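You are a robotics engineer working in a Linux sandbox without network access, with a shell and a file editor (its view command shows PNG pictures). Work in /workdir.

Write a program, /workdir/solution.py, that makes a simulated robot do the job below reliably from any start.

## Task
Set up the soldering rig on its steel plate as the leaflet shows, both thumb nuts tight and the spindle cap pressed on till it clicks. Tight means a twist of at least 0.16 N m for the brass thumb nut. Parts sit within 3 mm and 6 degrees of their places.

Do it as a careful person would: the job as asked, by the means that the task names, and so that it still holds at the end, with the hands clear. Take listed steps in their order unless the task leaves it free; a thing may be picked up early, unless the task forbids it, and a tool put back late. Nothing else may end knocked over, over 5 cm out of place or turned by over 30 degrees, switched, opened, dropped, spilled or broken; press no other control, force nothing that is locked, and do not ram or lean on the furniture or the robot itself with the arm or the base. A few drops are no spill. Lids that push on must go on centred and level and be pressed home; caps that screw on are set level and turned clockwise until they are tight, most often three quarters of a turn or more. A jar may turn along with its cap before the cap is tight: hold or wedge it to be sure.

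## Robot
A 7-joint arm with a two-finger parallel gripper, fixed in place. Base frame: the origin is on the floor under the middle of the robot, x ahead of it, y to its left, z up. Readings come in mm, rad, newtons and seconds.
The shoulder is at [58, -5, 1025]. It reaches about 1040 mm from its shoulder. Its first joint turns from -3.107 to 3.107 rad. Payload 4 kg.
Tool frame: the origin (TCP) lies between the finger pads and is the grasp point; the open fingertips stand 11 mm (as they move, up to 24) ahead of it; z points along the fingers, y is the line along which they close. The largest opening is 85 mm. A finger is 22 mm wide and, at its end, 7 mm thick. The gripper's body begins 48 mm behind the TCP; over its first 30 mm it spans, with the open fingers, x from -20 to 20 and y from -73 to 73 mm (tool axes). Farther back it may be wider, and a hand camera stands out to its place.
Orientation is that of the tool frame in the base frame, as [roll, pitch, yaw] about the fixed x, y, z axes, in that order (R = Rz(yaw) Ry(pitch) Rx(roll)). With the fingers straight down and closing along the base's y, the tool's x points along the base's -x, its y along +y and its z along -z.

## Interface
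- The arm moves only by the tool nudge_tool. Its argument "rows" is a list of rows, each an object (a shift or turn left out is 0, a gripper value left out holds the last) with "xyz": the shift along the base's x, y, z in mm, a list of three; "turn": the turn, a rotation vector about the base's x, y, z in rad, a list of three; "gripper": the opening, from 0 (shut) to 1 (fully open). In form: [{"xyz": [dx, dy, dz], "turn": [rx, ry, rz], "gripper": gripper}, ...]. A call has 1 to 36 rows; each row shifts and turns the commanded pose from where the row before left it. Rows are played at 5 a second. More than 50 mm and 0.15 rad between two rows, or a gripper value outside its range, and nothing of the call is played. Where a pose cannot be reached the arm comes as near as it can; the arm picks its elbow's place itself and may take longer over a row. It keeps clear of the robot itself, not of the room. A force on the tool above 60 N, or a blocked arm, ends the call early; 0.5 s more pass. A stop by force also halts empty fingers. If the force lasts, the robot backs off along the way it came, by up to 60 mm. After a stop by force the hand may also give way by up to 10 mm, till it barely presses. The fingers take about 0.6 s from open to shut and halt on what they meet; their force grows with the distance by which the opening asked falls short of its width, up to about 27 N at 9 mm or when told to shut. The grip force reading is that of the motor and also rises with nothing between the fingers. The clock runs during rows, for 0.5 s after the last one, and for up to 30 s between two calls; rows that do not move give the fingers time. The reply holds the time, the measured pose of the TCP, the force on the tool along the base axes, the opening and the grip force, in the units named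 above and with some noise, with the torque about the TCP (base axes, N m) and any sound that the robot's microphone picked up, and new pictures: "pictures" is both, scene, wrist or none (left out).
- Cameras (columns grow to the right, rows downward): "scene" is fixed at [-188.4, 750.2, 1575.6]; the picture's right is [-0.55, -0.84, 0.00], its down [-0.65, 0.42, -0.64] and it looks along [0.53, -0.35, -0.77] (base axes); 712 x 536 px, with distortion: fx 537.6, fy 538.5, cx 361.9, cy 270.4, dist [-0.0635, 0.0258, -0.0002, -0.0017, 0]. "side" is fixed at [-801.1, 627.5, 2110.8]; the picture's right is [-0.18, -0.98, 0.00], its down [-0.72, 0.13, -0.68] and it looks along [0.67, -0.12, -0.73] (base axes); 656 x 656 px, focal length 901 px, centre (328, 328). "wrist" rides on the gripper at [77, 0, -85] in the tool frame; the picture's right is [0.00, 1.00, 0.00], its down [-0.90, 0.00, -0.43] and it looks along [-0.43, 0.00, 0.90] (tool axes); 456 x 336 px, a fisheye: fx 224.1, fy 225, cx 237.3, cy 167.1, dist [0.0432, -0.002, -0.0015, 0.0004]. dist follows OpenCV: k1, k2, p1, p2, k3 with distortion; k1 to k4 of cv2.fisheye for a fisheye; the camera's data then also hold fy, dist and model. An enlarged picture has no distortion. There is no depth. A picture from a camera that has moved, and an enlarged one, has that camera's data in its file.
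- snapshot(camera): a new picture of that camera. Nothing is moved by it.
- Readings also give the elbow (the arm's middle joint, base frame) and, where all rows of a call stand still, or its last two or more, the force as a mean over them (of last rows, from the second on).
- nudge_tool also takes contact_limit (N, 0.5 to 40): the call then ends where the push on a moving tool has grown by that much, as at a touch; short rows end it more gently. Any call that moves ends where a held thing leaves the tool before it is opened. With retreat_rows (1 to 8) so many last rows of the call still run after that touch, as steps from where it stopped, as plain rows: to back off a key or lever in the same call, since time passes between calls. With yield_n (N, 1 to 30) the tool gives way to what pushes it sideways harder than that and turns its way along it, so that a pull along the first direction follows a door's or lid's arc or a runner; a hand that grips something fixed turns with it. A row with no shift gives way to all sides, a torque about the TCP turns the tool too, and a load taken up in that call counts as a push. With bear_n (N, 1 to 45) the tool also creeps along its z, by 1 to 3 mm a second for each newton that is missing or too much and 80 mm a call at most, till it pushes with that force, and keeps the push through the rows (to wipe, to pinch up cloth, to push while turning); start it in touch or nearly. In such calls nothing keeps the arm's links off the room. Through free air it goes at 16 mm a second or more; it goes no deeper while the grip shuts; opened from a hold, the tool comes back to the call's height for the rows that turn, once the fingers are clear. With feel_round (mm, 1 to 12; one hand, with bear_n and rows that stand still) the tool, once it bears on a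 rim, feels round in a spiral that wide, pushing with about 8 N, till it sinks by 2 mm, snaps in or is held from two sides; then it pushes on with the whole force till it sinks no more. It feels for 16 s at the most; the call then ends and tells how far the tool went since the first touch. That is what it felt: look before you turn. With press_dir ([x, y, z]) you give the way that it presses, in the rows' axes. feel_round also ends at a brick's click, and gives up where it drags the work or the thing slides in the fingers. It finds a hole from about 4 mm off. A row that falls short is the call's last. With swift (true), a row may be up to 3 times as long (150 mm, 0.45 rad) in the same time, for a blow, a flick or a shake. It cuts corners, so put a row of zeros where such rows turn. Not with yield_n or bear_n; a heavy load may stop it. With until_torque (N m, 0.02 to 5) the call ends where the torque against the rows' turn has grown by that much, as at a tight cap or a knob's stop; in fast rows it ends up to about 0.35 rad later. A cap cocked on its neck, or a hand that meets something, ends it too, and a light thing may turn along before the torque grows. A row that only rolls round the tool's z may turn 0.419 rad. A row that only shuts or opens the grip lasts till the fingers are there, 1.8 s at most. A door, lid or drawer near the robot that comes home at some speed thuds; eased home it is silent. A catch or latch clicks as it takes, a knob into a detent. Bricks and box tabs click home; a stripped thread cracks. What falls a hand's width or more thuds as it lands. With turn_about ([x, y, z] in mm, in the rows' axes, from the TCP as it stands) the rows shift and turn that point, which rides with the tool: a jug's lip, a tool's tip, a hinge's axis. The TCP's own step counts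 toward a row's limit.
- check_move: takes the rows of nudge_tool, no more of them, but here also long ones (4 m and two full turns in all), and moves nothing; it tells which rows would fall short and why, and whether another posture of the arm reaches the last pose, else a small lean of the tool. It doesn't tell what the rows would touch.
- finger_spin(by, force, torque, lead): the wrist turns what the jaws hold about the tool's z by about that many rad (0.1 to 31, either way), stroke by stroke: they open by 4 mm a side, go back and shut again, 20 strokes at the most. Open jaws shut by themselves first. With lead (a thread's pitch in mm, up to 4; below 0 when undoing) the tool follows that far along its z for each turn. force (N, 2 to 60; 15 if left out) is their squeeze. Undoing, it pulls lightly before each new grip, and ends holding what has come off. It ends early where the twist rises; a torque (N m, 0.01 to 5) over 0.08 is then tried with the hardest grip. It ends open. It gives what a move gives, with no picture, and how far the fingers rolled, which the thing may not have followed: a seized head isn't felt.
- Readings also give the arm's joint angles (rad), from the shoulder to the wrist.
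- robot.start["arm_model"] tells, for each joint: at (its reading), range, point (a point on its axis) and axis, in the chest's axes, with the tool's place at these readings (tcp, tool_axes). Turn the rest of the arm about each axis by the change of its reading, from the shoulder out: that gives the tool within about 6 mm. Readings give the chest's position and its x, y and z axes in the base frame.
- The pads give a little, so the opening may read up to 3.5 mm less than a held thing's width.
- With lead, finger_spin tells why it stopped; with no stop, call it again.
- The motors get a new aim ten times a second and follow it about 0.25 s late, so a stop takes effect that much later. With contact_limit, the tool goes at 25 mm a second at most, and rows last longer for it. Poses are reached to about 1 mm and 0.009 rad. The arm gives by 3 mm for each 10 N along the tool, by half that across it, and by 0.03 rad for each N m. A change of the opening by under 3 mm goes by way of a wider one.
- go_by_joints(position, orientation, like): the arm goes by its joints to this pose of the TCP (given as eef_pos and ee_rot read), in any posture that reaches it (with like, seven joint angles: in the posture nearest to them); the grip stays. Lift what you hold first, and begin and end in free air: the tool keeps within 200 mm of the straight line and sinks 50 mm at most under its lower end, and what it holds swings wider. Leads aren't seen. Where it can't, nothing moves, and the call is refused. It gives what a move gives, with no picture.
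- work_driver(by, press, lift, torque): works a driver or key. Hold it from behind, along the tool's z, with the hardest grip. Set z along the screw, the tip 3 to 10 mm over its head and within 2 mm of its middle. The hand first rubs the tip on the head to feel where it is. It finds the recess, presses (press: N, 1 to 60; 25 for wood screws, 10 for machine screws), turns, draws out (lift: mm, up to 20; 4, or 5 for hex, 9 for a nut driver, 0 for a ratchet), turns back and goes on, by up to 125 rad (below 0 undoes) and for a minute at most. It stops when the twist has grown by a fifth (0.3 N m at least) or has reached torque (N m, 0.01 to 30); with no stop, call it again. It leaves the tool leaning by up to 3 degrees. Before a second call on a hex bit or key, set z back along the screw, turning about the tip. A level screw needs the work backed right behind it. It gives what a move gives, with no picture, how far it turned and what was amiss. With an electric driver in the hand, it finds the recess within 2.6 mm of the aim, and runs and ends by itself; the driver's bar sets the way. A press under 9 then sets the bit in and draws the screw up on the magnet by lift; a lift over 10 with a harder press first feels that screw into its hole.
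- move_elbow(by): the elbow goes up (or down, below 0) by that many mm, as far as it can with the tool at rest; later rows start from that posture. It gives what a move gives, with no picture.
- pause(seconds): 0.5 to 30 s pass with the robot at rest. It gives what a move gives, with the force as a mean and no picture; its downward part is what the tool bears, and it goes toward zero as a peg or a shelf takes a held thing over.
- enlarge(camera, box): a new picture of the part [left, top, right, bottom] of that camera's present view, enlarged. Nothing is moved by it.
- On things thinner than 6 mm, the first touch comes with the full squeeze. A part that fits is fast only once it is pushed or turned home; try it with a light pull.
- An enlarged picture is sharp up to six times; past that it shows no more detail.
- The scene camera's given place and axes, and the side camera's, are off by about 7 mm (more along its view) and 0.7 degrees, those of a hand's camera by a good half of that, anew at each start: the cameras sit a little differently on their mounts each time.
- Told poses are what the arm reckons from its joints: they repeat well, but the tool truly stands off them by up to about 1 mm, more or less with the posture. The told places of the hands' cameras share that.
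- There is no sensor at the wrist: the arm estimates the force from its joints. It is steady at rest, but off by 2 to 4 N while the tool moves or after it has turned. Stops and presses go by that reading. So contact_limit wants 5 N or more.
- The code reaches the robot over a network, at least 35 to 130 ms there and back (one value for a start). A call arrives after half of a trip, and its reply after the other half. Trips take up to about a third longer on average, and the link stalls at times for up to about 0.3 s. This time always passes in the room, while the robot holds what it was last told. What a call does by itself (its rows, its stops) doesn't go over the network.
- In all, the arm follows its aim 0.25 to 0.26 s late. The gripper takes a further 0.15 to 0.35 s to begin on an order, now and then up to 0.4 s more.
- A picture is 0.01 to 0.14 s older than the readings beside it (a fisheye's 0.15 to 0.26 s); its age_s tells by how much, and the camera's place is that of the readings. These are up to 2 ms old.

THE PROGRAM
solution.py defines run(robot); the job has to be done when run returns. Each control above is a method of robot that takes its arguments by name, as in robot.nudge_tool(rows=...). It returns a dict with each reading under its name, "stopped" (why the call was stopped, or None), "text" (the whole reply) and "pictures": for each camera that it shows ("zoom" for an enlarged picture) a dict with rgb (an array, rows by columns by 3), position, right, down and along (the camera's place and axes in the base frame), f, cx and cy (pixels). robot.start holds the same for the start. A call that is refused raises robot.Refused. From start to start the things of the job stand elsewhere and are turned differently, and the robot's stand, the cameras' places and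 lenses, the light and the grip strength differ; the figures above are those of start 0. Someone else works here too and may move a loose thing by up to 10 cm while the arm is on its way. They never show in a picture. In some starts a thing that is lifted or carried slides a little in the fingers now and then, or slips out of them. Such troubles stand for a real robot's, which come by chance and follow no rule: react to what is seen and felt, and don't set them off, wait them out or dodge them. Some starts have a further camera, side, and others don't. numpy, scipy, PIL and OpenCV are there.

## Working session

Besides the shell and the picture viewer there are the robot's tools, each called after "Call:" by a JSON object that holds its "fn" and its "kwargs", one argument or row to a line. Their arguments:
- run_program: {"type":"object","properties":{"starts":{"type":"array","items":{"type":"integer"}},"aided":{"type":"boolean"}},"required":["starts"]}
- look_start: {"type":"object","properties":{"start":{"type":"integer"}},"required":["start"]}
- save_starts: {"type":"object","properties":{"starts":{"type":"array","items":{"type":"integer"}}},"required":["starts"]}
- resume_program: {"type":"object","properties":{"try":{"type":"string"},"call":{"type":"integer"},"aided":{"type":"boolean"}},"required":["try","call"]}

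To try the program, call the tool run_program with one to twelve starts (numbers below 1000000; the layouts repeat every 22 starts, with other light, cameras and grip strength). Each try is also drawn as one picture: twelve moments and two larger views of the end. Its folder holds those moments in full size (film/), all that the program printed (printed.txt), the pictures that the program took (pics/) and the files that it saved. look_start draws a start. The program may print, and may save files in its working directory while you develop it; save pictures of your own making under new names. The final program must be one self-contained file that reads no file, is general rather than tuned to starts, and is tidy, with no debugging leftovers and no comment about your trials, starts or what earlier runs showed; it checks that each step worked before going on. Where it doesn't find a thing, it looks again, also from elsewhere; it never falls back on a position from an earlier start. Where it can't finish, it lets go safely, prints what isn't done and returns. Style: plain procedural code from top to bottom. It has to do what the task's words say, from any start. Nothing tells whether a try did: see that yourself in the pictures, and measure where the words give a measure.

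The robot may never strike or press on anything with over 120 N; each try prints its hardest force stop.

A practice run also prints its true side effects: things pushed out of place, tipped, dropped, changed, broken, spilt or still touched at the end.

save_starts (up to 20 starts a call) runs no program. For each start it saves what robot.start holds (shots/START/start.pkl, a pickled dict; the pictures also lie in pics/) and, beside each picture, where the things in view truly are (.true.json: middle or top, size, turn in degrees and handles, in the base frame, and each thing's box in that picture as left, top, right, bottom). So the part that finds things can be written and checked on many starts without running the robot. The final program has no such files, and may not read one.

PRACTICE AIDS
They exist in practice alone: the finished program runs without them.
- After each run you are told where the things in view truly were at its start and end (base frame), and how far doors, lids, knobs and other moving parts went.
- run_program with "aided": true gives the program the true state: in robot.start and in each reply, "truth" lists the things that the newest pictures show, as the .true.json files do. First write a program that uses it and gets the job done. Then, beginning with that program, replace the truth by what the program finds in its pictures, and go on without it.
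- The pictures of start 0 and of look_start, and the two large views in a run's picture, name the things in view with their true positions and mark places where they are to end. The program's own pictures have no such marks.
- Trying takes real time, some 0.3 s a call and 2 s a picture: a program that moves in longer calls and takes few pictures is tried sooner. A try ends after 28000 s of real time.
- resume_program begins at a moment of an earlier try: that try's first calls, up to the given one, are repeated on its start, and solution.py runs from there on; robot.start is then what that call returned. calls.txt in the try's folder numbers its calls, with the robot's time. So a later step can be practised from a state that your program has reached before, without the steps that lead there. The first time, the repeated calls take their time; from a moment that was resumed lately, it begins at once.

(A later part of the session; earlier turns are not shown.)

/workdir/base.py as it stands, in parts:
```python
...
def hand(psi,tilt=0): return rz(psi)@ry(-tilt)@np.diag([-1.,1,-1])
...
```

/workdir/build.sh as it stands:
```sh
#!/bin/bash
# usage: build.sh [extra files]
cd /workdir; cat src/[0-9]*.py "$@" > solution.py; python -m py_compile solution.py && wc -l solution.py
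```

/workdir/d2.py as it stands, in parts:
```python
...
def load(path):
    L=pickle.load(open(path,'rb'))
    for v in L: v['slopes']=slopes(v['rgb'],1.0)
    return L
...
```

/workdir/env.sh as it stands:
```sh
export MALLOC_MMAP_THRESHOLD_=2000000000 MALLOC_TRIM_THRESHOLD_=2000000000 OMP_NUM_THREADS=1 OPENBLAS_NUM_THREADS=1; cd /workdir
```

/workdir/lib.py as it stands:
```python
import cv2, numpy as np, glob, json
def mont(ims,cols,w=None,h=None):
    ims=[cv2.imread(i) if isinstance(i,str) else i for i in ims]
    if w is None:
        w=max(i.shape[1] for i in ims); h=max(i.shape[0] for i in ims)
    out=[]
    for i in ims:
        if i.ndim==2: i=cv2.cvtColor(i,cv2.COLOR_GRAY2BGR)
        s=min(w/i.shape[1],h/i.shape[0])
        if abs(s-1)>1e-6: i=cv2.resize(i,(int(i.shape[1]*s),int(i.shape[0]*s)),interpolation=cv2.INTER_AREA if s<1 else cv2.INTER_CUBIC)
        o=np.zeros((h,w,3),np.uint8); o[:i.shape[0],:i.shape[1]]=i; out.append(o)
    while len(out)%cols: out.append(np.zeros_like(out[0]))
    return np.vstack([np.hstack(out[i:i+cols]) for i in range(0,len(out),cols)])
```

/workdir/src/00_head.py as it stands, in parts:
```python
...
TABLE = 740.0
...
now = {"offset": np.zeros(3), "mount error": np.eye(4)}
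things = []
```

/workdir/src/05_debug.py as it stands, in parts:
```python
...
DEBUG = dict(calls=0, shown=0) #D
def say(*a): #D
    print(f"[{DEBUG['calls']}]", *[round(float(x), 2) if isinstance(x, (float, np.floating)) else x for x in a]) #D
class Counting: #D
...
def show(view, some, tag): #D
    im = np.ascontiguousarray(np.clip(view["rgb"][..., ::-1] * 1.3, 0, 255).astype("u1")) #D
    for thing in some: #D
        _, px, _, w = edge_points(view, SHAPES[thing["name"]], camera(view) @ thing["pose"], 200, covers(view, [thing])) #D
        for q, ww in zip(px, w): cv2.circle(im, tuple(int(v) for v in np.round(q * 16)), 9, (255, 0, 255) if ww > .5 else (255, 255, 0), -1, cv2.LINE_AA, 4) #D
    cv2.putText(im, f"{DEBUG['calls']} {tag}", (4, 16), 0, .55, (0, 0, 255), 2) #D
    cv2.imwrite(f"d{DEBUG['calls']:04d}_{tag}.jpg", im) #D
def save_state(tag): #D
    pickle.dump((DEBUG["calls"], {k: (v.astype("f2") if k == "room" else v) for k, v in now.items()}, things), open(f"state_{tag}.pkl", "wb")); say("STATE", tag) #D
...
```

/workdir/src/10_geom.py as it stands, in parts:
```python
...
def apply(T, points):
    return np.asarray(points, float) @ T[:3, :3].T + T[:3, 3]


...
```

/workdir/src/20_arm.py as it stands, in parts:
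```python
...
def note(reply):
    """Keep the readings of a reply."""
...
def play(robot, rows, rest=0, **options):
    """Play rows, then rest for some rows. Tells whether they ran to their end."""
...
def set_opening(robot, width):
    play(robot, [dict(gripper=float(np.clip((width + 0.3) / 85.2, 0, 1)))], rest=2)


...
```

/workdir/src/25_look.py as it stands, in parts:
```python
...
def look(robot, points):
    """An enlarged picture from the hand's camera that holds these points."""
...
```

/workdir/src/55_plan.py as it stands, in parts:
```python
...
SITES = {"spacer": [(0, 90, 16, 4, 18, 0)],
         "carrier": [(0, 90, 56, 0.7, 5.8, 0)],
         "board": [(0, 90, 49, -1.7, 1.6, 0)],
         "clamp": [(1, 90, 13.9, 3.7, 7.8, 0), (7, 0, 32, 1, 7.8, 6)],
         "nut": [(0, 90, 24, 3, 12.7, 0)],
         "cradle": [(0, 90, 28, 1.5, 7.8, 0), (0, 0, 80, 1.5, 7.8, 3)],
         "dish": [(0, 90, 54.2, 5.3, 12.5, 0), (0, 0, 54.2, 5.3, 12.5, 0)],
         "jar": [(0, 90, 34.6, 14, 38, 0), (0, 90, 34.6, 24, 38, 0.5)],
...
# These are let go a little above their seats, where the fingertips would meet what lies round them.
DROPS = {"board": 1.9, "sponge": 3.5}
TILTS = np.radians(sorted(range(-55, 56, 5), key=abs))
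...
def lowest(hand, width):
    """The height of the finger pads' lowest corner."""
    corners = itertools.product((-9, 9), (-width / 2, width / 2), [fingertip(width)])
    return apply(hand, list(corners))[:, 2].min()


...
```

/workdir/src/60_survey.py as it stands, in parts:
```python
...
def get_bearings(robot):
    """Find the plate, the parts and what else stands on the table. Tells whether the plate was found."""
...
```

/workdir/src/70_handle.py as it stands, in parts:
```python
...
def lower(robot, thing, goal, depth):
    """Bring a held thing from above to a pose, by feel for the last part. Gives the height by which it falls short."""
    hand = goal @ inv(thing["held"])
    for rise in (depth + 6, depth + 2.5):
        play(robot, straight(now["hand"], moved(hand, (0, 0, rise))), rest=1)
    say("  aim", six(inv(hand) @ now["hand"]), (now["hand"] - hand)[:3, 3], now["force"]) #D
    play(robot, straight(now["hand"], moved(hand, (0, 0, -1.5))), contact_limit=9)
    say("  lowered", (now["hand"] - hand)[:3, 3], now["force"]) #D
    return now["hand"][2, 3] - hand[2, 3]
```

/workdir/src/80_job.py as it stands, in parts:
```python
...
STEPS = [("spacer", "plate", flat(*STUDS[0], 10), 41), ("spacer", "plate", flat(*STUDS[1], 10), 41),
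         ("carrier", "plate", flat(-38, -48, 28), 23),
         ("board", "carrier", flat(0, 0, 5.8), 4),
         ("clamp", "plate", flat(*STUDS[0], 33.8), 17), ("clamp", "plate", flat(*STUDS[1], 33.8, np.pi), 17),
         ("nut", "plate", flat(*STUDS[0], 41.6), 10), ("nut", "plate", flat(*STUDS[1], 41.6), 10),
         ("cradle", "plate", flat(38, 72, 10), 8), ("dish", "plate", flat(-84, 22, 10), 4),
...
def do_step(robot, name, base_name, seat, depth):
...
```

Call:
{"fn": "resume_program", "kwargs": {
  "try": "012_start0",
  "call": 106
}}

```text
start 0: the program ran to its end; ended at 191 s after 11 calls; force stops 0; side effects: sr board is still touched; picture: runs/014_start0/film.png
truly, at the start (base frame, mm): steel base plate middle [410.0, 453.0, 765.0], turned -45.0 degrees; green carrier plate middle [311.0, 327.0, 758.0], turned -48.0 degrees; blue repair board middle [249.0, 610.0, 758.0], turned -45.0 degrees; black spacer middle [202.0, 718.0, 749.0], turned 55.0 degrees; red toe clamp middle [177.0, 593.0, 757.0], turned -45.0 degrees; black spacer middle [172.0, 677.0, 749.0], turned 147.0 degrees; red toe clamp middle [228.0, 542.0, 757.0], turned -45.0 degrees; reel spindle middle [208.0, 385.0, 767.0], turned 151.0 degrees; blue solder spool middle [445.0, 182.0, 754.0], turned 123.0 degrees; square steel dish middle [341.0, 680.0, 746.0], turned 35.0 degrees; yellow tip sponge middle [119.0, 643.0, 749.0], turned -147.0 degrees; brass wool tin middle [697.0, 263.0, 755.0], turned 23.0 degrees; shut flux jar middle [626.0, 308.0, 760.0], turned 31.0 degrees; grey iron cradle middle [742.0, 358.0, 757.0], turned -106.0 degrees; cordless iron middle [551.0, 158.0, 749.0], turned 32.0 degrees; brass thumb nut middle [526.0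, 291.0, 746.0], turned 174.0 degrees
truly, at the end (base frame, mm): steel base plate middle [410.0, 453.0, 765.0], turned -45.0 degrees; green carrier plate middle [349.0, 446.0, 779.0], turned 135.0 degrees; blue repair board middle [256.0, 617.0, 758.0], turned -45.0 degrees; red toe clamp middle [177.0, 593.0, 757.0], turned -45.0 degrees; red toe clamp middle [228.0, 542.0, 757.0], turned -45.0 degrees; reel spindle middle [208.0, 385.0, 767.0], turned 151.0 degrees; blue solder spool middle [445.0, 182.0, 754.0], turned 123.0 degrees; square steel dish middle [341.0, 680.0, 746.0], turned 35.0 degrees; yellow tip sponge middle [119.0, 643.0, 749.0], turned -147.0 degrees; brass wool tin middle [697.0, 263.0, 755.0], turned 23.0 degrees; shut flux jar middle [626.0, 308.0, 760.0], turned 31.0 degrees; grey iron cradle middle [742.0, 358.0, 757.0], turned -106.0 degrees; cordless iron middle [551.0, 158.0, 749.0], turned 32.0 degrees; brass thumb nut middle [526.0, 291.0, 746.0], turned 174.0 degrees; brass thumb nut middle [528.0, 530.0, 746.0], turned 33.0 degrees; black spindle cap middle [429.0, 245.0, 747.0], turned 33.0 degrees
[97] 15.33 61.2
[98] a 61.2 [-0.14  0.03  0.17] [-0.5  0.5  1.4]
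[100] w53 53.2 [-0.14 -0.06  0.16] [-0.8  0.6  1.4]
[102] w49 50.0 [-0.14 -0.06  0.26] [-0.7  0.4  1.1]
[104] w46 46.4 [-0.02  0.15  1.5 ] [-0.1  0.7  3.7]
[106] w42 42.8 [0.29 0.82 2.1 ] [0.  0.5 5.3]
[108] w0 0.0 [-0.49  0.86  3.76] [-1.4 -0.8  6. ]
```

```bash
. /workdir/env.sh; python -c "
from lib import *
d='runs/014_start0/'
F=sorted(glob.glob(d+'d0*.jpg'))
cv2.imwrite('/tmp/a.png',mont([cv2.imread(f)[100:400] for f in F],3))"
```

```text
(no output)
```

View /tmp/a.png

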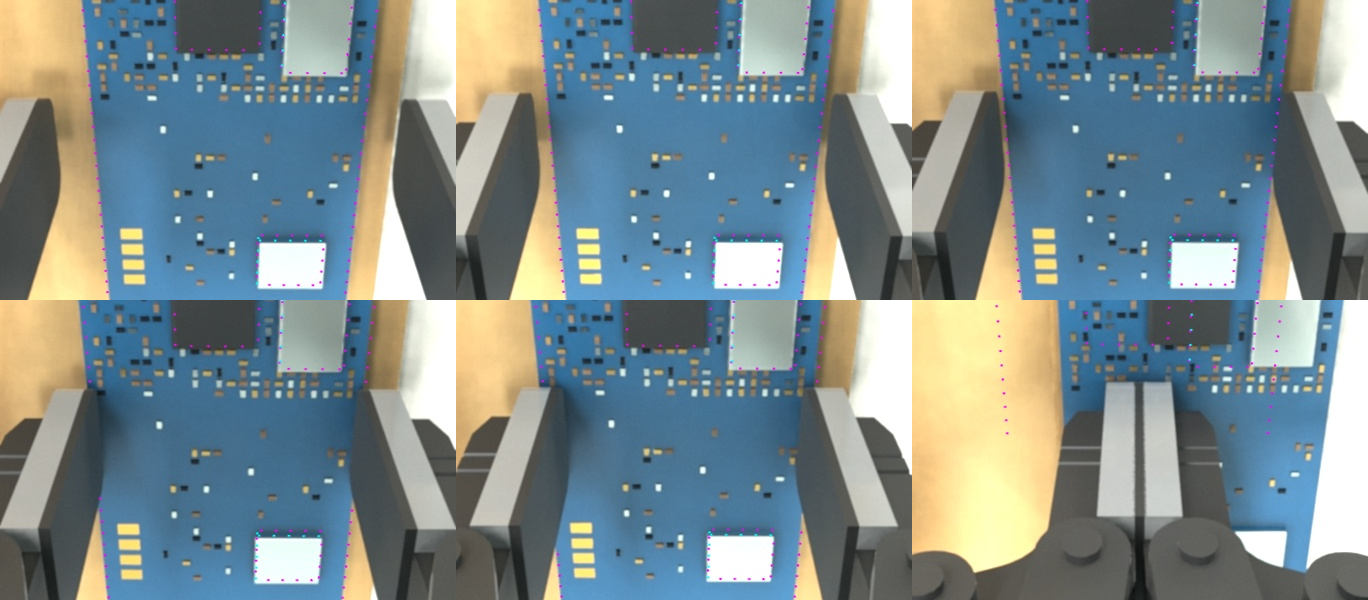

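```bash
. /workdir/env.sh; cat > x_exp.py <<'E'
def run(robot):
    robot = Counting(robot)
    DEBUG["calls"], n_, t_ = pickle.load(open("/workdir/runs/012_start0/state_2.pkl", "rb")); now.update(n_); things[:] = t_
    note(robot.start)
    b = [t for t in things if t["name"] == "board"][0]
    def snap(tag):
        v = look(robot, apply(now["hand"], [(a, y, 22) for a in (-15, 15) for y in (-40, 40)])); show(v, [b], tag)
        say(tag, now["width"], lowest(now["hand"], 49) - TABLE, now["force"])
    snap("a")
    play(robot, [dict(xyz=[0, 0, -2])], rest=2); snap("b")
    set_opening(robot, 0); snap("shut")
    play(robot, [dict(xyz=[0, 0, 10])] * 2, rest=2); snap("up")
    play(robot, [dict(xyz=[0, 0, -10])] * 2, rest=2); set_opening(robot, 58); snap("open")
    play(robot, [dict(xyz=[0, 0, 1])], rest=2); snap("b")
    set_opening(robot, 45); snap("shut45")
    play(robot, [dict(xyz=[0, 0, 10])] * 2, rest=2); snap("up")
E
./build.sh x_exp.py
```

```text
1343 solution.py
```

Call:
{"fn": "resume_program", "kwargs": {
  "try": "012_start0",
  "call": 106
}}

```text
start 0: the program ran to its end; ended at 196 s after 16 calls; force stops 0; side effects: none; picture: runs/015_start0/film.png
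truly, at the start (base frame, mm): steel base plate middle [410.0, 453.0, 765.0], turned -45.0 degrees; green carrier plate middle [311.0, 327.0, 758.0], turned -48.0 degrees; blue repair board middle [249.0, 610.0, 758.0], turned -45.0 degrees; black spacer middle [202.0, 718.0, 749.0], turned 55.0 degrees; red toe clamp middle [177.0, 593.0, 757.0], turned -45.0 degrees; black spacer middle [172.0, 677.0, 749.0], turned 147.0 degrees; red toe clamp middle [228.0, 542.0, 757.0], turned -45.0 degrees; reel spindle middle [208.0, 385.0, 767.0], turned 151.0 degrees; blue solder spool middle [445.0, 182.0, 754.0], turned 123.0 degrees; square steel dish middle [341.0, 680.0, 746.0], turned 35.0 degrees; yellow tip sponge middle [119.0, 643.0, 749.0], turned -147.0 degrees; brass wool tin middle [697.0, 263.0, 755.0], turned 23.0 degrees; shut flux jar middle [626.0, 308.0, 760.0], turned 31.0 degrees; grey iron cradle middle [742.0, 358.0, 757.0], turned -106.0 degrees; cordless iron middle [551.0, 158.0, 749.0], turned 32.0 degrees; brass thumb nut middle [526.0, 291.0, 746.0], turned 174.0 degrees
truly, at the end (base frame, mm): steel base plate middle [410.0, 453.0, 765.0], turned -45.0 degrees; green carrier plate middle [349.0, 446.0, 779.0], turned 135.0 degrees; blue repair board middle [247.0, 608.0, 758.0], turned -45.0 degrees; black spacer middle [306.0, 490.0, 760.0], turned 111.0 degrees; red toe clamp middle [177.0, 593.0, 757.0], turned -45.0 degrees; red toe clamp middle [228.0, 542.0, 757.0], turned -45.0 degrees; reel spindle middle [208.0, 385.0, 767.0], turned 151.0 degrees; blue solder spool middle [445.0, 182.0, 754.0], turned 123.0 degrees; square steel dish middle [341.0, 680.0, 746.0], turned 35.0 degrees; yellow tip sponge middle [119.0, 643.0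, 749.0], turned -147.0 degrees; shut flux jar middle [626.0, 308.0, 760.0], turned 31.0 degrees; grey iron cradle middle [742.0, 358.0, 757.0], turned -106.0 degrees; cordless iron middle [551.0, 158.0, 749.0], turned 32.0 degrees; brass thumb nut middle [526.0, 291.0, 746.0], turned 174.0 degrees; brass thumb nut middle [528.0, 530.0, 746.0], turned 33.0 degrees; black spindle cap middle [429.0, 245.0, 747.0], turned 33.0 degrees
[98] a 61.2 15.5 [-0.5  0.5  1.4]
[100] b 61.2 13.51 [-1.3  0.6  1.5]
[102] shut 48.8 13.61 [-1.3  0.4  1. ]
[104] up 48.8 33.51 [-0.2 -0.4 -1.6]
[107] open 58.0 13.57 [ 0.3 -0.4 -0.5]
[109] b 58.0 13.57 [ 0.3 -0.4 -0.5]
[111] shut45 44.8 16.62 [1.4 1.1 1.6]
[113] up 44.8 34.59 [-0.6  0.2 -0.7]
```

```bash
. /workdir/env.sh; cat > x_exp.py <<'E'
def run(robot):
    robot = Counting(robot)
    note(robot.start); h0 = now["hand"]
    t = time.time()
    play(robot, [], rest=10, bear_n=10, feel_round=2, press_dir=[0, 0, -1])
    say((now["hand"] - h0)[:3, 3], now["text"])
    play(robot, [], rest=10, bear_n=8, press_dir=[0, 0, -1])
    say((now["hand"] - h0)[:3, 3], now["force"])
E
./build.sh x_exp.py
```

```text
1335 solution.py
```

Call:
{"fn": "resume_program", "kwargs": {
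  "try": "012_start0",
  "call": 93
}}

```text
start 0: the program ran to its end; ended at 174 s after 2 calls; force stops 0; side effects: sr carrier is still touched; picture: runs/016_start0/film.png
truly, at the start (base frame, mm): steel base plate middle [410.0, 453.0, 765.0], turned -45.0 degrees; green carrier plate middle [311.0, 327.0, 758.0], turned -48.0 degrees; blue repair board middle [249.0, 610.0, 758.0], turned -45.0 degrees; black spacer middle [202.0, 718.0, 749.0], turned 55.0 degrees; red toe clamp middle [177.0, 593.0, 757.0], turned -45.0 degrees; black spacer middle [172.0, 677.0, 749.0], turned 147.0 degrees; red toe clamp middle [228.0, 542.0, 757.0], turned -45.0 degrees; reel spindle middle [208.0, 385.0, 767.0], turned 151.0 degrees; blue solder spool middle [445.0, 182.0, 754.0], turned 123.0 degrees; square steel dish middle [341.0, 680.0, 746.0], turned 35.0 degrees; yellow tip sponge middle [119.0, 643.0, 749.0], turned -147.0 degrees; brass wool tin middle [697.0, 263.0, 755.0], turned 23.0 degrees; shut flux jar middle [626.0, 308.0, 760.0], turned 31.0 degrees; grey iron cradle middle [742.0, 358.0, 757.0], turned -106.0 degrees; cordless iron middle [551.0, 158.0, 749.0], turned 32.0 degrees; brass thumb nut middle [526.0, 291.0, 746.0], turned 174.0 degrees
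truly, at the end (base frame, mm): steel base plate middle [410.0, 453.0, 765.0], turned -45.0 degrees; green carrier plate middle [350.0, 446.0, 773.0], turned 135.0 degrees; blue repair board middle [249.0, 610.0, 758.0], turned -45.0 degrees; black spacer middle [306.0, 490.0, 760.0], turned 111.0 degrees; red toe clamp middle [177.0, 593.0, 757.0], turned -45.0 degrees; black spacer middle [393.0, 402.0, 760.0], turned 102.0 degrees; red toe clamp middle [228.0, 542.0, 757.0], turned -45.0 degrees; reel spindle middle [208.0, 385.0, 767.0], turned 151.0 degrees; blue solder spool middle [445.0, 182.0, 754.0], turned 123.0 degrees; square steel dish middle [341.0, 680.0, 746.0], turned 35.0 degrees; yellow tip sponge middle [119.0, 643.0, 749.0], turned -147.0 degrees; brass wool tin middle [697.0, 263.0, 755.0], turned 23.0 degrees; shut flux jar middle [626.0, 308.0, 760.0], turned 31.0 degrees; grey iron cradle middle [742.0, 358.0, 757.0], turned -106.0 degrees; cordless iron middle [551.0, 158.0, 749.0], turned 32.0 degrees; brass thumb nut middle [526.0, 291.0, 746.0], turned 174.0 degrees
[1]    > nudge_tool stopped in row 10: it sank and bears again, or is held from two sides; the commanded pose is now the measured one []
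[1] [ 0.3 -1.9 -6. ] clock: 170.9
eef_pos: [349.6, 444.6, 789.6]
ee_rot: [-3.14, -0.038, 2.356]
ft_force: [0.4, 0.3, 1.0]
mean force: [-2.59, 0.13, 7.15]
ft_torque: [-0.3, 0.09, 0.03]
width: 56.0
gripper_force: 27.4
joint angles: [0.654, 0.887, -0.553, 1.52, 0.508, 0.874, 0.99]
elbow: [321.0, 192.0, 1293.0]
joints allow a turn about the tool's z of: [5.236, -2.443]
the tool went since the first touch: [0.3, -1.7, -6.0]
chest position: [-0.1, -0.1, 1024.8]
chest axes: [[1.0, 0.0, 0.0], [0.0, 1.0, 0.0], [0.0, 0.0, 1.0]]
stopped in row 10: it sank and bears again, or is held from two sides; the commanded pose is now the measured one
[2] [ 0.4 -1.1 -6.1] [-0.4 -1.2  6.1]
```

```bash
. /workdir/env.sh; python -c "
from lib import *
d='runs/015_start0/'
F=sorted(glob.glob(d+'d0*.jpg'))
cv2.imwrite('/tmp/a.png',mont([cv2.imread(f)[120:360] for f in [F[k] for k in (2,3,4,5,6,7)]],3))"
```

```text
(no output)
```

View /tmp/a.png

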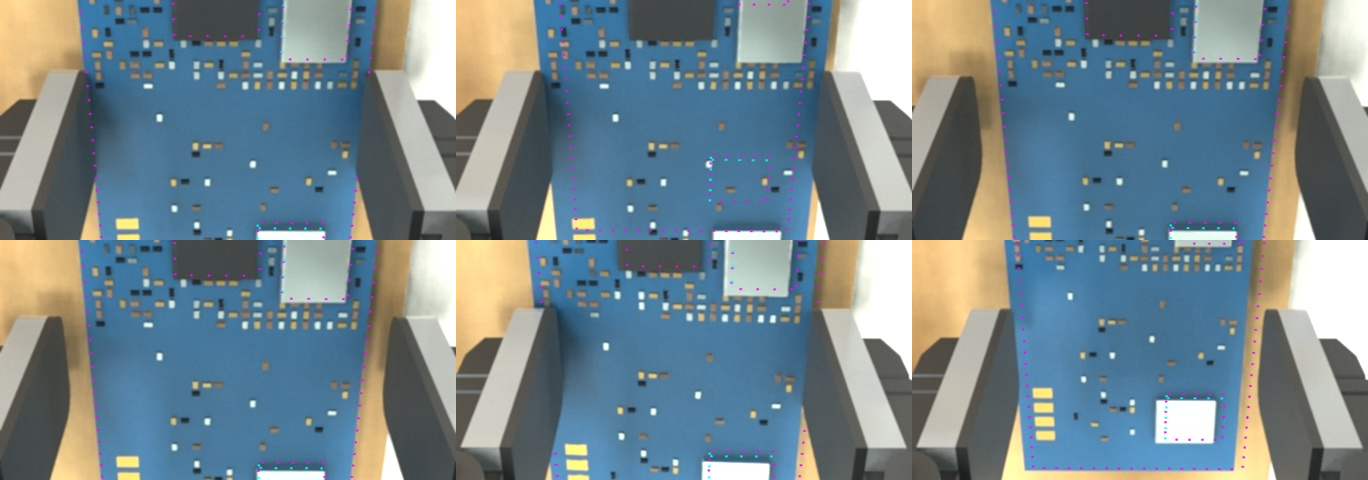

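```bash
. /workdir/env.sh; tail -3 runs/013_start0/calls.txt; python - <<'E'
s=open('src/55_plan.py').read()
s=s.replace('"carrier": [(0, 90, 56, 0.7, 5.8, 0)]','"carrier": [(0, 90, 56, -1.5, 5.8, 0)]').replace('"board": [(0, 90, 49, -1.7, 1.6, 0)]','"board": [(0, 90, 49, -4.2, 1.6, 0)]').replace('(1, 90, 13.9, 3.7, 7.8, 0)','(-5.8, 90, 13.9, 0.6, 7.8, 0)').replace('"board": 1.9','"board": 3.8').replace('"cradle": [(0, 90, 28, 1.5,','"cradle": [(0, 90, 28, 0.8,').replace('(0, 0, 80, 1.5,','(0, 0, 80, 0.8,').replace("54.2, 5.3","54.2, 4.6")
open('src/55_plan.py','w').write(s)
s=open('src/70_handle.py').read()
s=s.replace('''    return now["hand"][2, 3] - hand[2, 3]
''','''    for reach in (2, 2, 3.5):
        if now["hand"][2, 3] < hand[2, 3] + 1.5 or thing["name"] in ("nut", "cap"):
            break
        play(robot, [], rest=10, bear_n=10, feel_round=reach, press_dir=[0, 0, -1])
        say("  FELT", (now["hand"] - hand)[:3, 3], now["force"]) #D
    return now["hand"][2, 3] - hand[2, 3]
''')
open('src/70_handle.py','w').write(s)
s=open('src/80_job.py').read()
a=s.index("def run(robot)")
s=s[:a]+'''def run(robot):
    robot = Counting(robot) #D
    first = 0 #D
    try: #D
        if "RESUME" in globals(): #D
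            DEBUG["calls"], n_, t_ = pickle.load(open("/workdir/runs/%s/state_%s.pkl" % RESUME, "rb")); now.update(n_); things[:] = t_ #D
            now["room"] = now["room"].astype(float); first = RESUME[1] + 1 if RESUME[1] != "survey" else 0; note(robot.start) #D
        else: #D
            now["lens"] = robot.start["pictures"]["wrist"]
            note(robot.start)
            get_bearings(robot)
            save_state("survey") #D
        for k, step in enumerate(STEPS):
            if k < first: continue #D
            if not do_step(robot, *step):
                break
            save_state(k) #D
    except Exception: #D
        import traceback; print(traceback.format_exc()) #D
    print(" " * 2500) #D
'''
open('src/80_job.py','w').write(s)
E
cat > res.sh <<'E'
#!/bin/bash
# res.sh TRY STEP : build a solution that resumes after that step
cd /workdir; if [ "$2" = survey ]; then echo "RESUME = ('$1', 'survey')" > /tmp/x_res.py; else echo "RESUME = ('$1', $2)" > /tmp/x_res.py; fi; ./build.sh /tmp/x_res.py; grep "STATE $2\$" runs/$1/printed.txt
E
chmod +x res.sh; ./res.sh 012_start0 1
```

```text
99 174.5 s nudge_tool
100 174.6 s enlarge
101 174.8 s enlarge
1339 solution.py
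[73] STATE 1
```

Call:
{"fn": "resume_program", "kwargs": {
  "try": "012_start0",
  "call": 73
}}

```text
start 0: the program ran to its end; ended at 1220 s after 375 calls; force stops 0; side effects: none; picture: runs/017_start0/film.png
truly, at the start (base frame, mm): steel base plate middle [410.0, 453.0, 765.0], turned -45.0 degrees; green carrier plate middle [311.0, 327.0, 758.0], turned -48.0 degrees; blue repair board middle [249.0, 610.0, 758.0], turned -45.0 degrees; black spacer middle [202.0, 718.0, 749.0], turned 55.0 degrees; red toe clamp middle [177.0, 593.0, 757.0], turned -45.0 degrees; black spacer middle [172.0, 677.0, 749.0], turned 147.0 degrees; red toe clamp middle [228.0, 542.0, 757.0], turned -45.0 degrees; reel spindle middle [208.0, 385.0, 767.0], turned 151.0 degrees; blue solder spool middle [445.0, 182.0, 754.0], turned 123.0 degrees; square steel dish middle [341.0, 680.0, 746.0], turned 35.0 degrees; yellow tip sponge middle [119.0, 643.0, 749.0], turned -147.0 degrees; brass wool tin middle [697.0, 263.0, 755.0], turned 23.0 degrees; shut flux jar middle [626.0, 308.0, 760.0], turned 31.0 degrees; grey iron cradle middle [742.0, 358.0, 757.0], turned -106.0 degrees; cordless iron middle [551.0, 158.0, 749.0], turned 32.0 degrees; brass thumb nut middle [526.0, 291.0, 746.0], turned 174.0 degrees
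truly, at the end (base frame, mm): steel base plate middle [410.0, 453.0, 765.0], turned -45.0 degrees; green carrier plate middle [349.0, 446.0, 773.0], turned 135.0 degrees; blue repair board middle [349.0, 446.0, 777.0], turned -45.0 degrees; black spacer middle [305.0, 489.0, 760.0], turned 111.0 degrees; red toe clamp middle [310.0, 484.0, 779.0], turned 135.0 degrees; black spacer middle [393.0, 402.0, 760.0], turned 102.0 degrees; red toe clamp middle [388.0, 407.0, 779.0], turned -45.0 degrees; reel spindle middle [387.0, 287.0, 746.0], turned -175.0 degrees; blue solder spool middle [441.0, 363.0, 779.0], turned -2.0 degrees; square steel dish middle [367.0, 528.0, 757.0], turned 45.0 degrees; yellow tip sponge middle [366.0, 528.0, 763.0], turned -46.0 degrees; brass wool tin middle [420.0, 474.0, 766.0], turned -53.0 degrees; shut flux jar middle [469.0, 425.0, 771.0], turned -80.0 degrees; grey iron cradle middle [487.0, 476.0, 768.0], turned -45.0 degrees; cordless iron middle [461.0, 502.0, 786.0], turned -45.0 degrees; brass thumb nut middle [305.0, 489.0, 789.0], turned 18.0 degrees
```

```bash
. /workdir/env.sh; grep -v "found\|in hand\|two views\|chest\|joint\|elbow\|ee_rot\|clock\|eef_pos\|  aim\|  rig \|  down" runs/017_start0/printed.txt | cut -c1-200 | head -150
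```

```text
[73] carrier cost 0.0 True gap 6 pick [-281.27    0.     -0.  ] place [-101.85   -0.01   -0.01]
[80]   near view [ 0.33 -1.1  -0.37] 0.33 [0.65 0.6 ]
[83]   gripped 56.0 56 [ 0.6  -0.7  -0.8   0.09  0.11  0.28] [ 0.3 -0.6 -1.4]
[93]   lowered [-0.5   0.64  1.03] [-1.2 -0.2  5.1]
[97]   placed [-0.46  0.52  0.12] [-0.22 -0.29  0.09] 0.19
[97] STATE 2
[97] board cost 0.35 True gap 6 pick [-297.75   -5.     -0.  ] place [-281.87   -4.64   -0.02]
[104]   near view [ 0.94 -0.82  0.47] 0.47 [0.83 0.48]
[107]   gripped 48.8 49 [0.06 0.22 0.28 0.1  0.07 0.05] [ 0.6 -0.5 -1. ]
[117]   lowered [-0.04  0.52  1.22] [-0.1 -0.4  4.1]
[121]   placed [-0.05 -0.02  0.22] [0.23 0.12 0.03] 0.47
[121] STATE 3
[121] clamp cost 0.48 True gap 6 pick [-302.55  -10.     -0.  ] place [-109.07   -9.96   -0.09]
[128]   near view [ 0.43 -0.31  0.5 ] 0.59 [0.89 0.54]
[131]   gripped 14.0 13.9 [ 0.27  0.12  0.2  -0.05 -0.2  -0.07] [0.2 0.  0. ]
[141]    > nudge_tool stopped in row 1: the force on the tool changed by as much as was asked; the commanded pose now lies on the row's line, as far along as the tool got []
[141]   lowered [0.44 0.18 4.42] [ 0.1  0.3 -0.4]
[142]    > nudge_tool stopped in row 10: it sank and bears again, or is held from two sides; the commanded pose is now the measured one []
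[142]   FELT [ 0.14 -1.52 -0.78] [0.  0.6 0.2]
[146]   placed [ 0.28 -0.24  0.02] [-0.05  0.02 -0.56] 0.42
[146] STATE 4
[146] clamp cost 0.46 True gap 6 pick [-296.56   -5.     -0.  ] place [-274.21   -5.04    0.11]
[153]   near view [ 0.8  -0.5   0.82] 0.48 [0.87 0.41]
[156]   gripped 14.0 13.9 [ 0.44  0.6  -0.1  -0.08  0.3   0.08] [ 0.3  0.  -0.1]
[166]    > nudge_tool stopped in row 1: the force on the tool changed by as much as was asked; the commanded pose now lies on the row's line, as far along as the tool got []
[166]   lowered [-0.    0.15  5.15] [-0.4  0.1  0.8]
[167]    > nudge_tool stopped in row 10: it sank and bears again, or is held from two sides; the commanded pose is now the measured one []
[167]   FELT [-0.9   1.45  0.15] [ 1.  -1.7  2.4]
[171]   placed [-0.18  0.29 -0.05] [0.24 0.32 0.22] 0.29
[171] STATE 5
[171] nut cost 0.0 True gap 6 pick [-302.26    0.      0.  ] place [-108.28   -0.09   -0.14]
[178]   near view [ 0.75 -1.14  0.93] 0.39 [0.75 0.47]
[181]   gripped 24.0 24 [-0.11  0.13  0.39  0.03  0.4   0.01] [-0.4  2.2 -0.3]
[189] STATE hover189
[192]    > nudge_tool stopped in row 1: the force on the tool changed by as much as was asked; the commanded pose now lies on the row's line, as far along as the tool got []
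[192]   lowered [0.63 0.29 6.11] [-0.3  0.9  0.7]
ft_force: [1.2, 1.2, -1.6]
mean force: [1.26, 1.26, -1.61]
ft_torque: [-0.09, 0.15, -0.02]
width: 36.0
gripper_force: 0.0
fingers rolled: 17.279
strokes: 6 [0.73 0.79 4.31]
ft_force: [0.9, 1.1, -1.0]
mean force: [0.88, 1.11, -1.16]
ft_torque: [0.05, 0.12, 0.08]
width: 35.2
gripper_force: 0.1
fingers rolled: 15.708
strokes: 6 [0.93 0.49 3.41]
[195]    > finger_spin the twist at the wrist rose to the torque asked for []
ft_force: [0.9, -0.4, -4.0]
mean force: [0.61, -0.51, -3.83]
ft_torque: [-0.29, -0.09, 0.08]
width: 34.8
gripper_force: 0.0
fingers rolled: 4.712
strokes: 4
stopped: the twist at the wrist rose to the torque asked for [ 0.23 -0.01  2.91]
[199]   placed [-0.41  0.07  0.08] [-0.1   0.27  0.  ] 0.4
[199] STATE 6
[199] nut cost 0.91 True gap 6 pick [-48.72  -0.    -0.  ] place [-95.05  -0.15  -0.11]
[206]   near view [0.66 0.09 0.39] 0.38 [0.75 0.47]
[209]   gripped 22.8 24 [-0.08  0.04  0.08  0.32 -0.23  0.21] [0.6 1.6 2.5]
[216] STATE hover216
[219]    > nudge_tool stopped in row 1: the force on the tool changed by as much as was asked; the commanded pose now lies on the row's line, as far along as the tool got []
[219]   lowered [ 0.04 -0.83  5.59] [1.7 0.8 0.9]
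ft_force: [0.1, 1.8, 0.8]
mean force: [0.05, 1.82, 0.64]
ft_torque: [-0.33, -0.02, -0.12]
width: 35.2
gripper_force: 0.0
fingers rolled: 17.628
strokes: 6 [-0.26 -0.73  3.39]
ft_force: [0.3, 3.3, 2.0]
mean force: [0.37, 3.25, 2.0]
ft_torque: [-0.4, -0.11, -0.14]
width: 35.2
gripper_force: 0.1
fingers rolled: 15.533
strokes: 6 [-0.26 -0.53  2.19]
[222]    > finger_spin the twist at the wrist rose to the torque asked for []
ft_force: [-0.3, 0.2, -3.7]
mean force: [-0.22, 0.18, -3.65]
ft_torque: [-0.49, -0.22, 0.02]
width: 35.2
gripper_force: 0.1
fingers rolled: 5.079
strokes: 4
stopped: the twist at the wrist rose to the torque asked for [-0.36 -0.63  1.99]
[226]   placed [-0.42  0.14  0.19] [ 0.32  0.44 -0.  ] 0.22
[226] STATE 7
[226] cradle cost 1.4 True gap 6 pick [-134.22   20.      0.  ] place [-92.64  19.83  -0.09]
[233]   near view [ 0.8  -0.38 -0.21] 0.33 [0.71 0.42]
[236]   gripped 28.1 28 [-0.18 -0.06 -0.03  0.02  0.23  0.19] [-1.6  0.8  1.7]
[245]   lowered [0.58 0.05 0.13] [-0.8  0.3  0.8]
[249]   placed [0.01 0.16 0.03] [0.3  0.13 0.08] 0.48
[249] STATE 8
[249] dish cost 0.68 True gap 6 pick [-212.32   10.     -0.  ] place [-194.86    9.91    0.1 ]
[256]   near view [1.18 0.18 0.54] 0.29 [0.66 0.45]
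[259]   gripped 54.0 54.2 [ 0.09 -0.69 -1.23 -0.28  0.08 -0.24] [-0.9  0.1 -1.3]
[269]   lowered [ 0.23  0.17 -0.01] [-0.9 -0.5  1.9]
[273]   placed [ 0.1  -0.06 -0.16] [-0.01 -0.02 -0.21] 0.26
[273] STATE 9
[273] jar cost 0.0 True gap 6 pick [-303.84    0.     -0.  ] place [-70.96   0.06  -0.14]
[280]   near view [ 0.38 -0.22  0.31] 0.27 [0.67 0.37]
[283]   gripped 33.2 34.6 [-0.04 -0.81 -0.66 -0.21  0.11  0.11] [-1.   2.4  0.4]
[293]   lowered [0.67 0.16 0.25] [-0.6 -1.3  4.6]
[297]   placed [0.19 0.17 0.05] [ 0.17 -0.03 -0.  ] 0.42
[297] STATE 10
[297] tin cost 0.2 True gap 6 pick [-312.77   -0.      0.  ] place [-57.59   0.28  -0.14]
[304]   near view [ 0.26 -0.67  0.71] 0.35 [0.76 0.36]
[307]   gripped 46.0 46.2 [ 0.19  0.09  0.49  0.09 -0.11 -0.11] [ 0.5 -0.4  0.5]
[318]   lowered [0.26 0.65 0.92] [ 0.3 -1.3  6.1]
[322]   placed [0.83 0.39 0.45] [-0.03 -0.67  0.  ] 0.29
[322] STATE 11
[322] sponge cost 0.0 True gap 6 pick [-231.99    0.      0.  ] place [-104.7     0.23   -0.42]
[329]   near view [ 0.66 -0.05  0.55] 0.58 [0.89 0.53]
[332]   gripped 46.8 47 [ 0.05  0.01 -0.18  0.09 -0.17 -0.14] [ 2.  -0.5  2.1]
[342]   lowered [ 0.42  0.2  -1.05] [-0.2  1.3  1.3]
[346]   placed [0.03 0.25 0.16] [-0.3  -0.64 -0.36] 0.59
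[346] STATE 12
[346] spindle cost 0.0 True gap 6 pick [-68.88  -0.    -0.  ] place [-89.05   0.24  -0.36]
[354]   near view [ 0.56 -0.01 -1.18] 0.25 [0.56 0.63]
[357]   gripped 8.0 8 [ 0.4   0.17  0.02 -0.03 -0.12  0.09] [0.4 1.3 0.8]
[367]   lowered [-0.62 -0.37 -1.19] [-0.5 -0.6  1.6]
[371]   placed [ 0.11  1.9  -0.02] [-0.3  -0.07 -0.  ] 0.02
[371] STATE 13
[371] spool cost 0.0 True gap 6 pick [-305.73   -0.     -0.  ] place [-88.48   0.12  -0.34]
[378]   near view [ 0.26 -0.57  0.32] 0.46 [0.81 0.5 ]
[381]   gripped 48.4 50 [-0.57 -0.32 -0.02 -0.02  0.23  0.32] [-2.5 -0.6 -0.8]
[392]   lowered [ 0.61 -0.06 -1.11] [ 0.7 -1.1  0.9]
[396]   placed [ 0.16  0.5  -0.15] [-0.22 -0.51 -0.  ] 0.28
[396] STATE 14
[396] cap cost 0.0 True gap 6 pick [-303.89    0.     -0.  ] place [-88.55   0.19  -0.19]
[404]   near view [ 0.5  -0.93  1.36] 0.55 [0.85 0.59]
[407]   gripped 17.6 18 [-0.19  0.55 -0.16 -0.32  0.11 -0.1 ] [ 0.6 -1.2  1.5]
[415] STATE hover415
[418]   lowered [ 0.55 -0.28 -1.97] [-0.2 -0.2  0.6]
ft_force: [-2.9, -3.5, 19.8]
ft_torque: [-0.11, 0.15, 0.0]
width: 17.6
gripper_force: 27.0
[423]   placed [-0.66  2.61 -0.3 ] [-0.75 -0.48  0.  ] 0.23
[423] STATE 15
[423] iron cost 0.0 True gap 6 pick [-169.47   -0.     -0.  ] place [-273.67   -0.44   -0.01]
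[431]   near view [ 2.65 -2.92  0.09] 0.38 [0.74 0.49]
[434]   gripped 18.8 19 [-0.7  -0.07  0.48  0.02  0.11  0.04] [1.6 0.2 0.6]
[444]   lowered [-0.19  0.14 -0.69] [-0.4  1.1  3.6]
[448]   placed [ 0.01 -0.34 -0.09] [-0.23 -0.1   0.25] 0.31
```

```bash
. /workdir/env.sh; sed -n '/STATE 12/,/STATE 13/p' runs/017_start0/printed.txt | cut -c1-200; python -c "
from lib import *
d='runs/017_start0/'
F=sorted(glob.glob(d+'d0*.jpg'))
F=[f for f in F if 'spindle' in f]+[f for f in F if 'cap' in f][:3]
cv2.imwrite('/tmp/a.png',mont(F[:8],4,380,380))"
```

```text
[346] STATE 12
[346] spindle cost 0.0 True gap 6 pick [-68.88  -0.    -0.  ] place [-89.05   0.24  -0.36]
[354]   two views [ 0.  0. -0.] [ 0.6  -0.1  -1.19] z -0.88 0.56
[354]   near view [ 0.56 -0.01 -1.18] 0.25 [0.56 0.63]
[356]   down [ 0.3   0.27  0.02 -0.03 -0.12  0.09] [0.2 1.4 1.1]
[357]   gripped 8.0 8 [ 0.4   0.17  0.02 -0.03 -0.12  0.09] [0.4 1.3 0.8]
[359]   in hand [-0.14 -0.02  0.12] [0.08 0.84 0.  ] 0.1 [0.51 0.16]
[359]   in hand [-6.95  0.05 11.15] [ 0.13  7.22 -0.01] 0.17 [0.68 0.13]
[363]   in hand [0.36 0.01 0.12] [-0.03  0.7   0.  ] 0.21 [0.71 0.16]
[363]   in hand [-0.14  0.02  1.29] [-0.02  1.69  0.  ] 0.22 [0.74 0.16]
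[364]   rig [ 0.09  0.6  -0.51] [ 0.15 -0.02  0.65] 0.19
[366]   aim [ -1.9    0.32 -13.99   0.1    0.07   0.31] [ 0.28  0.23 14.11] [ 1.6 -0.4  0. ]
[367]   lowered [-0.62 -0.37 -1.19] [-0.5 -0.6  1.6]
[370]   rig [-0.22 -0.08 -0.18] [ 0.07 -0.02  0.06] 0.23
[371]   placed [ 0.11  1.9  -0.02] [-0.3  -0.07 -0.  ] 0.02
[371] STATE 13
```

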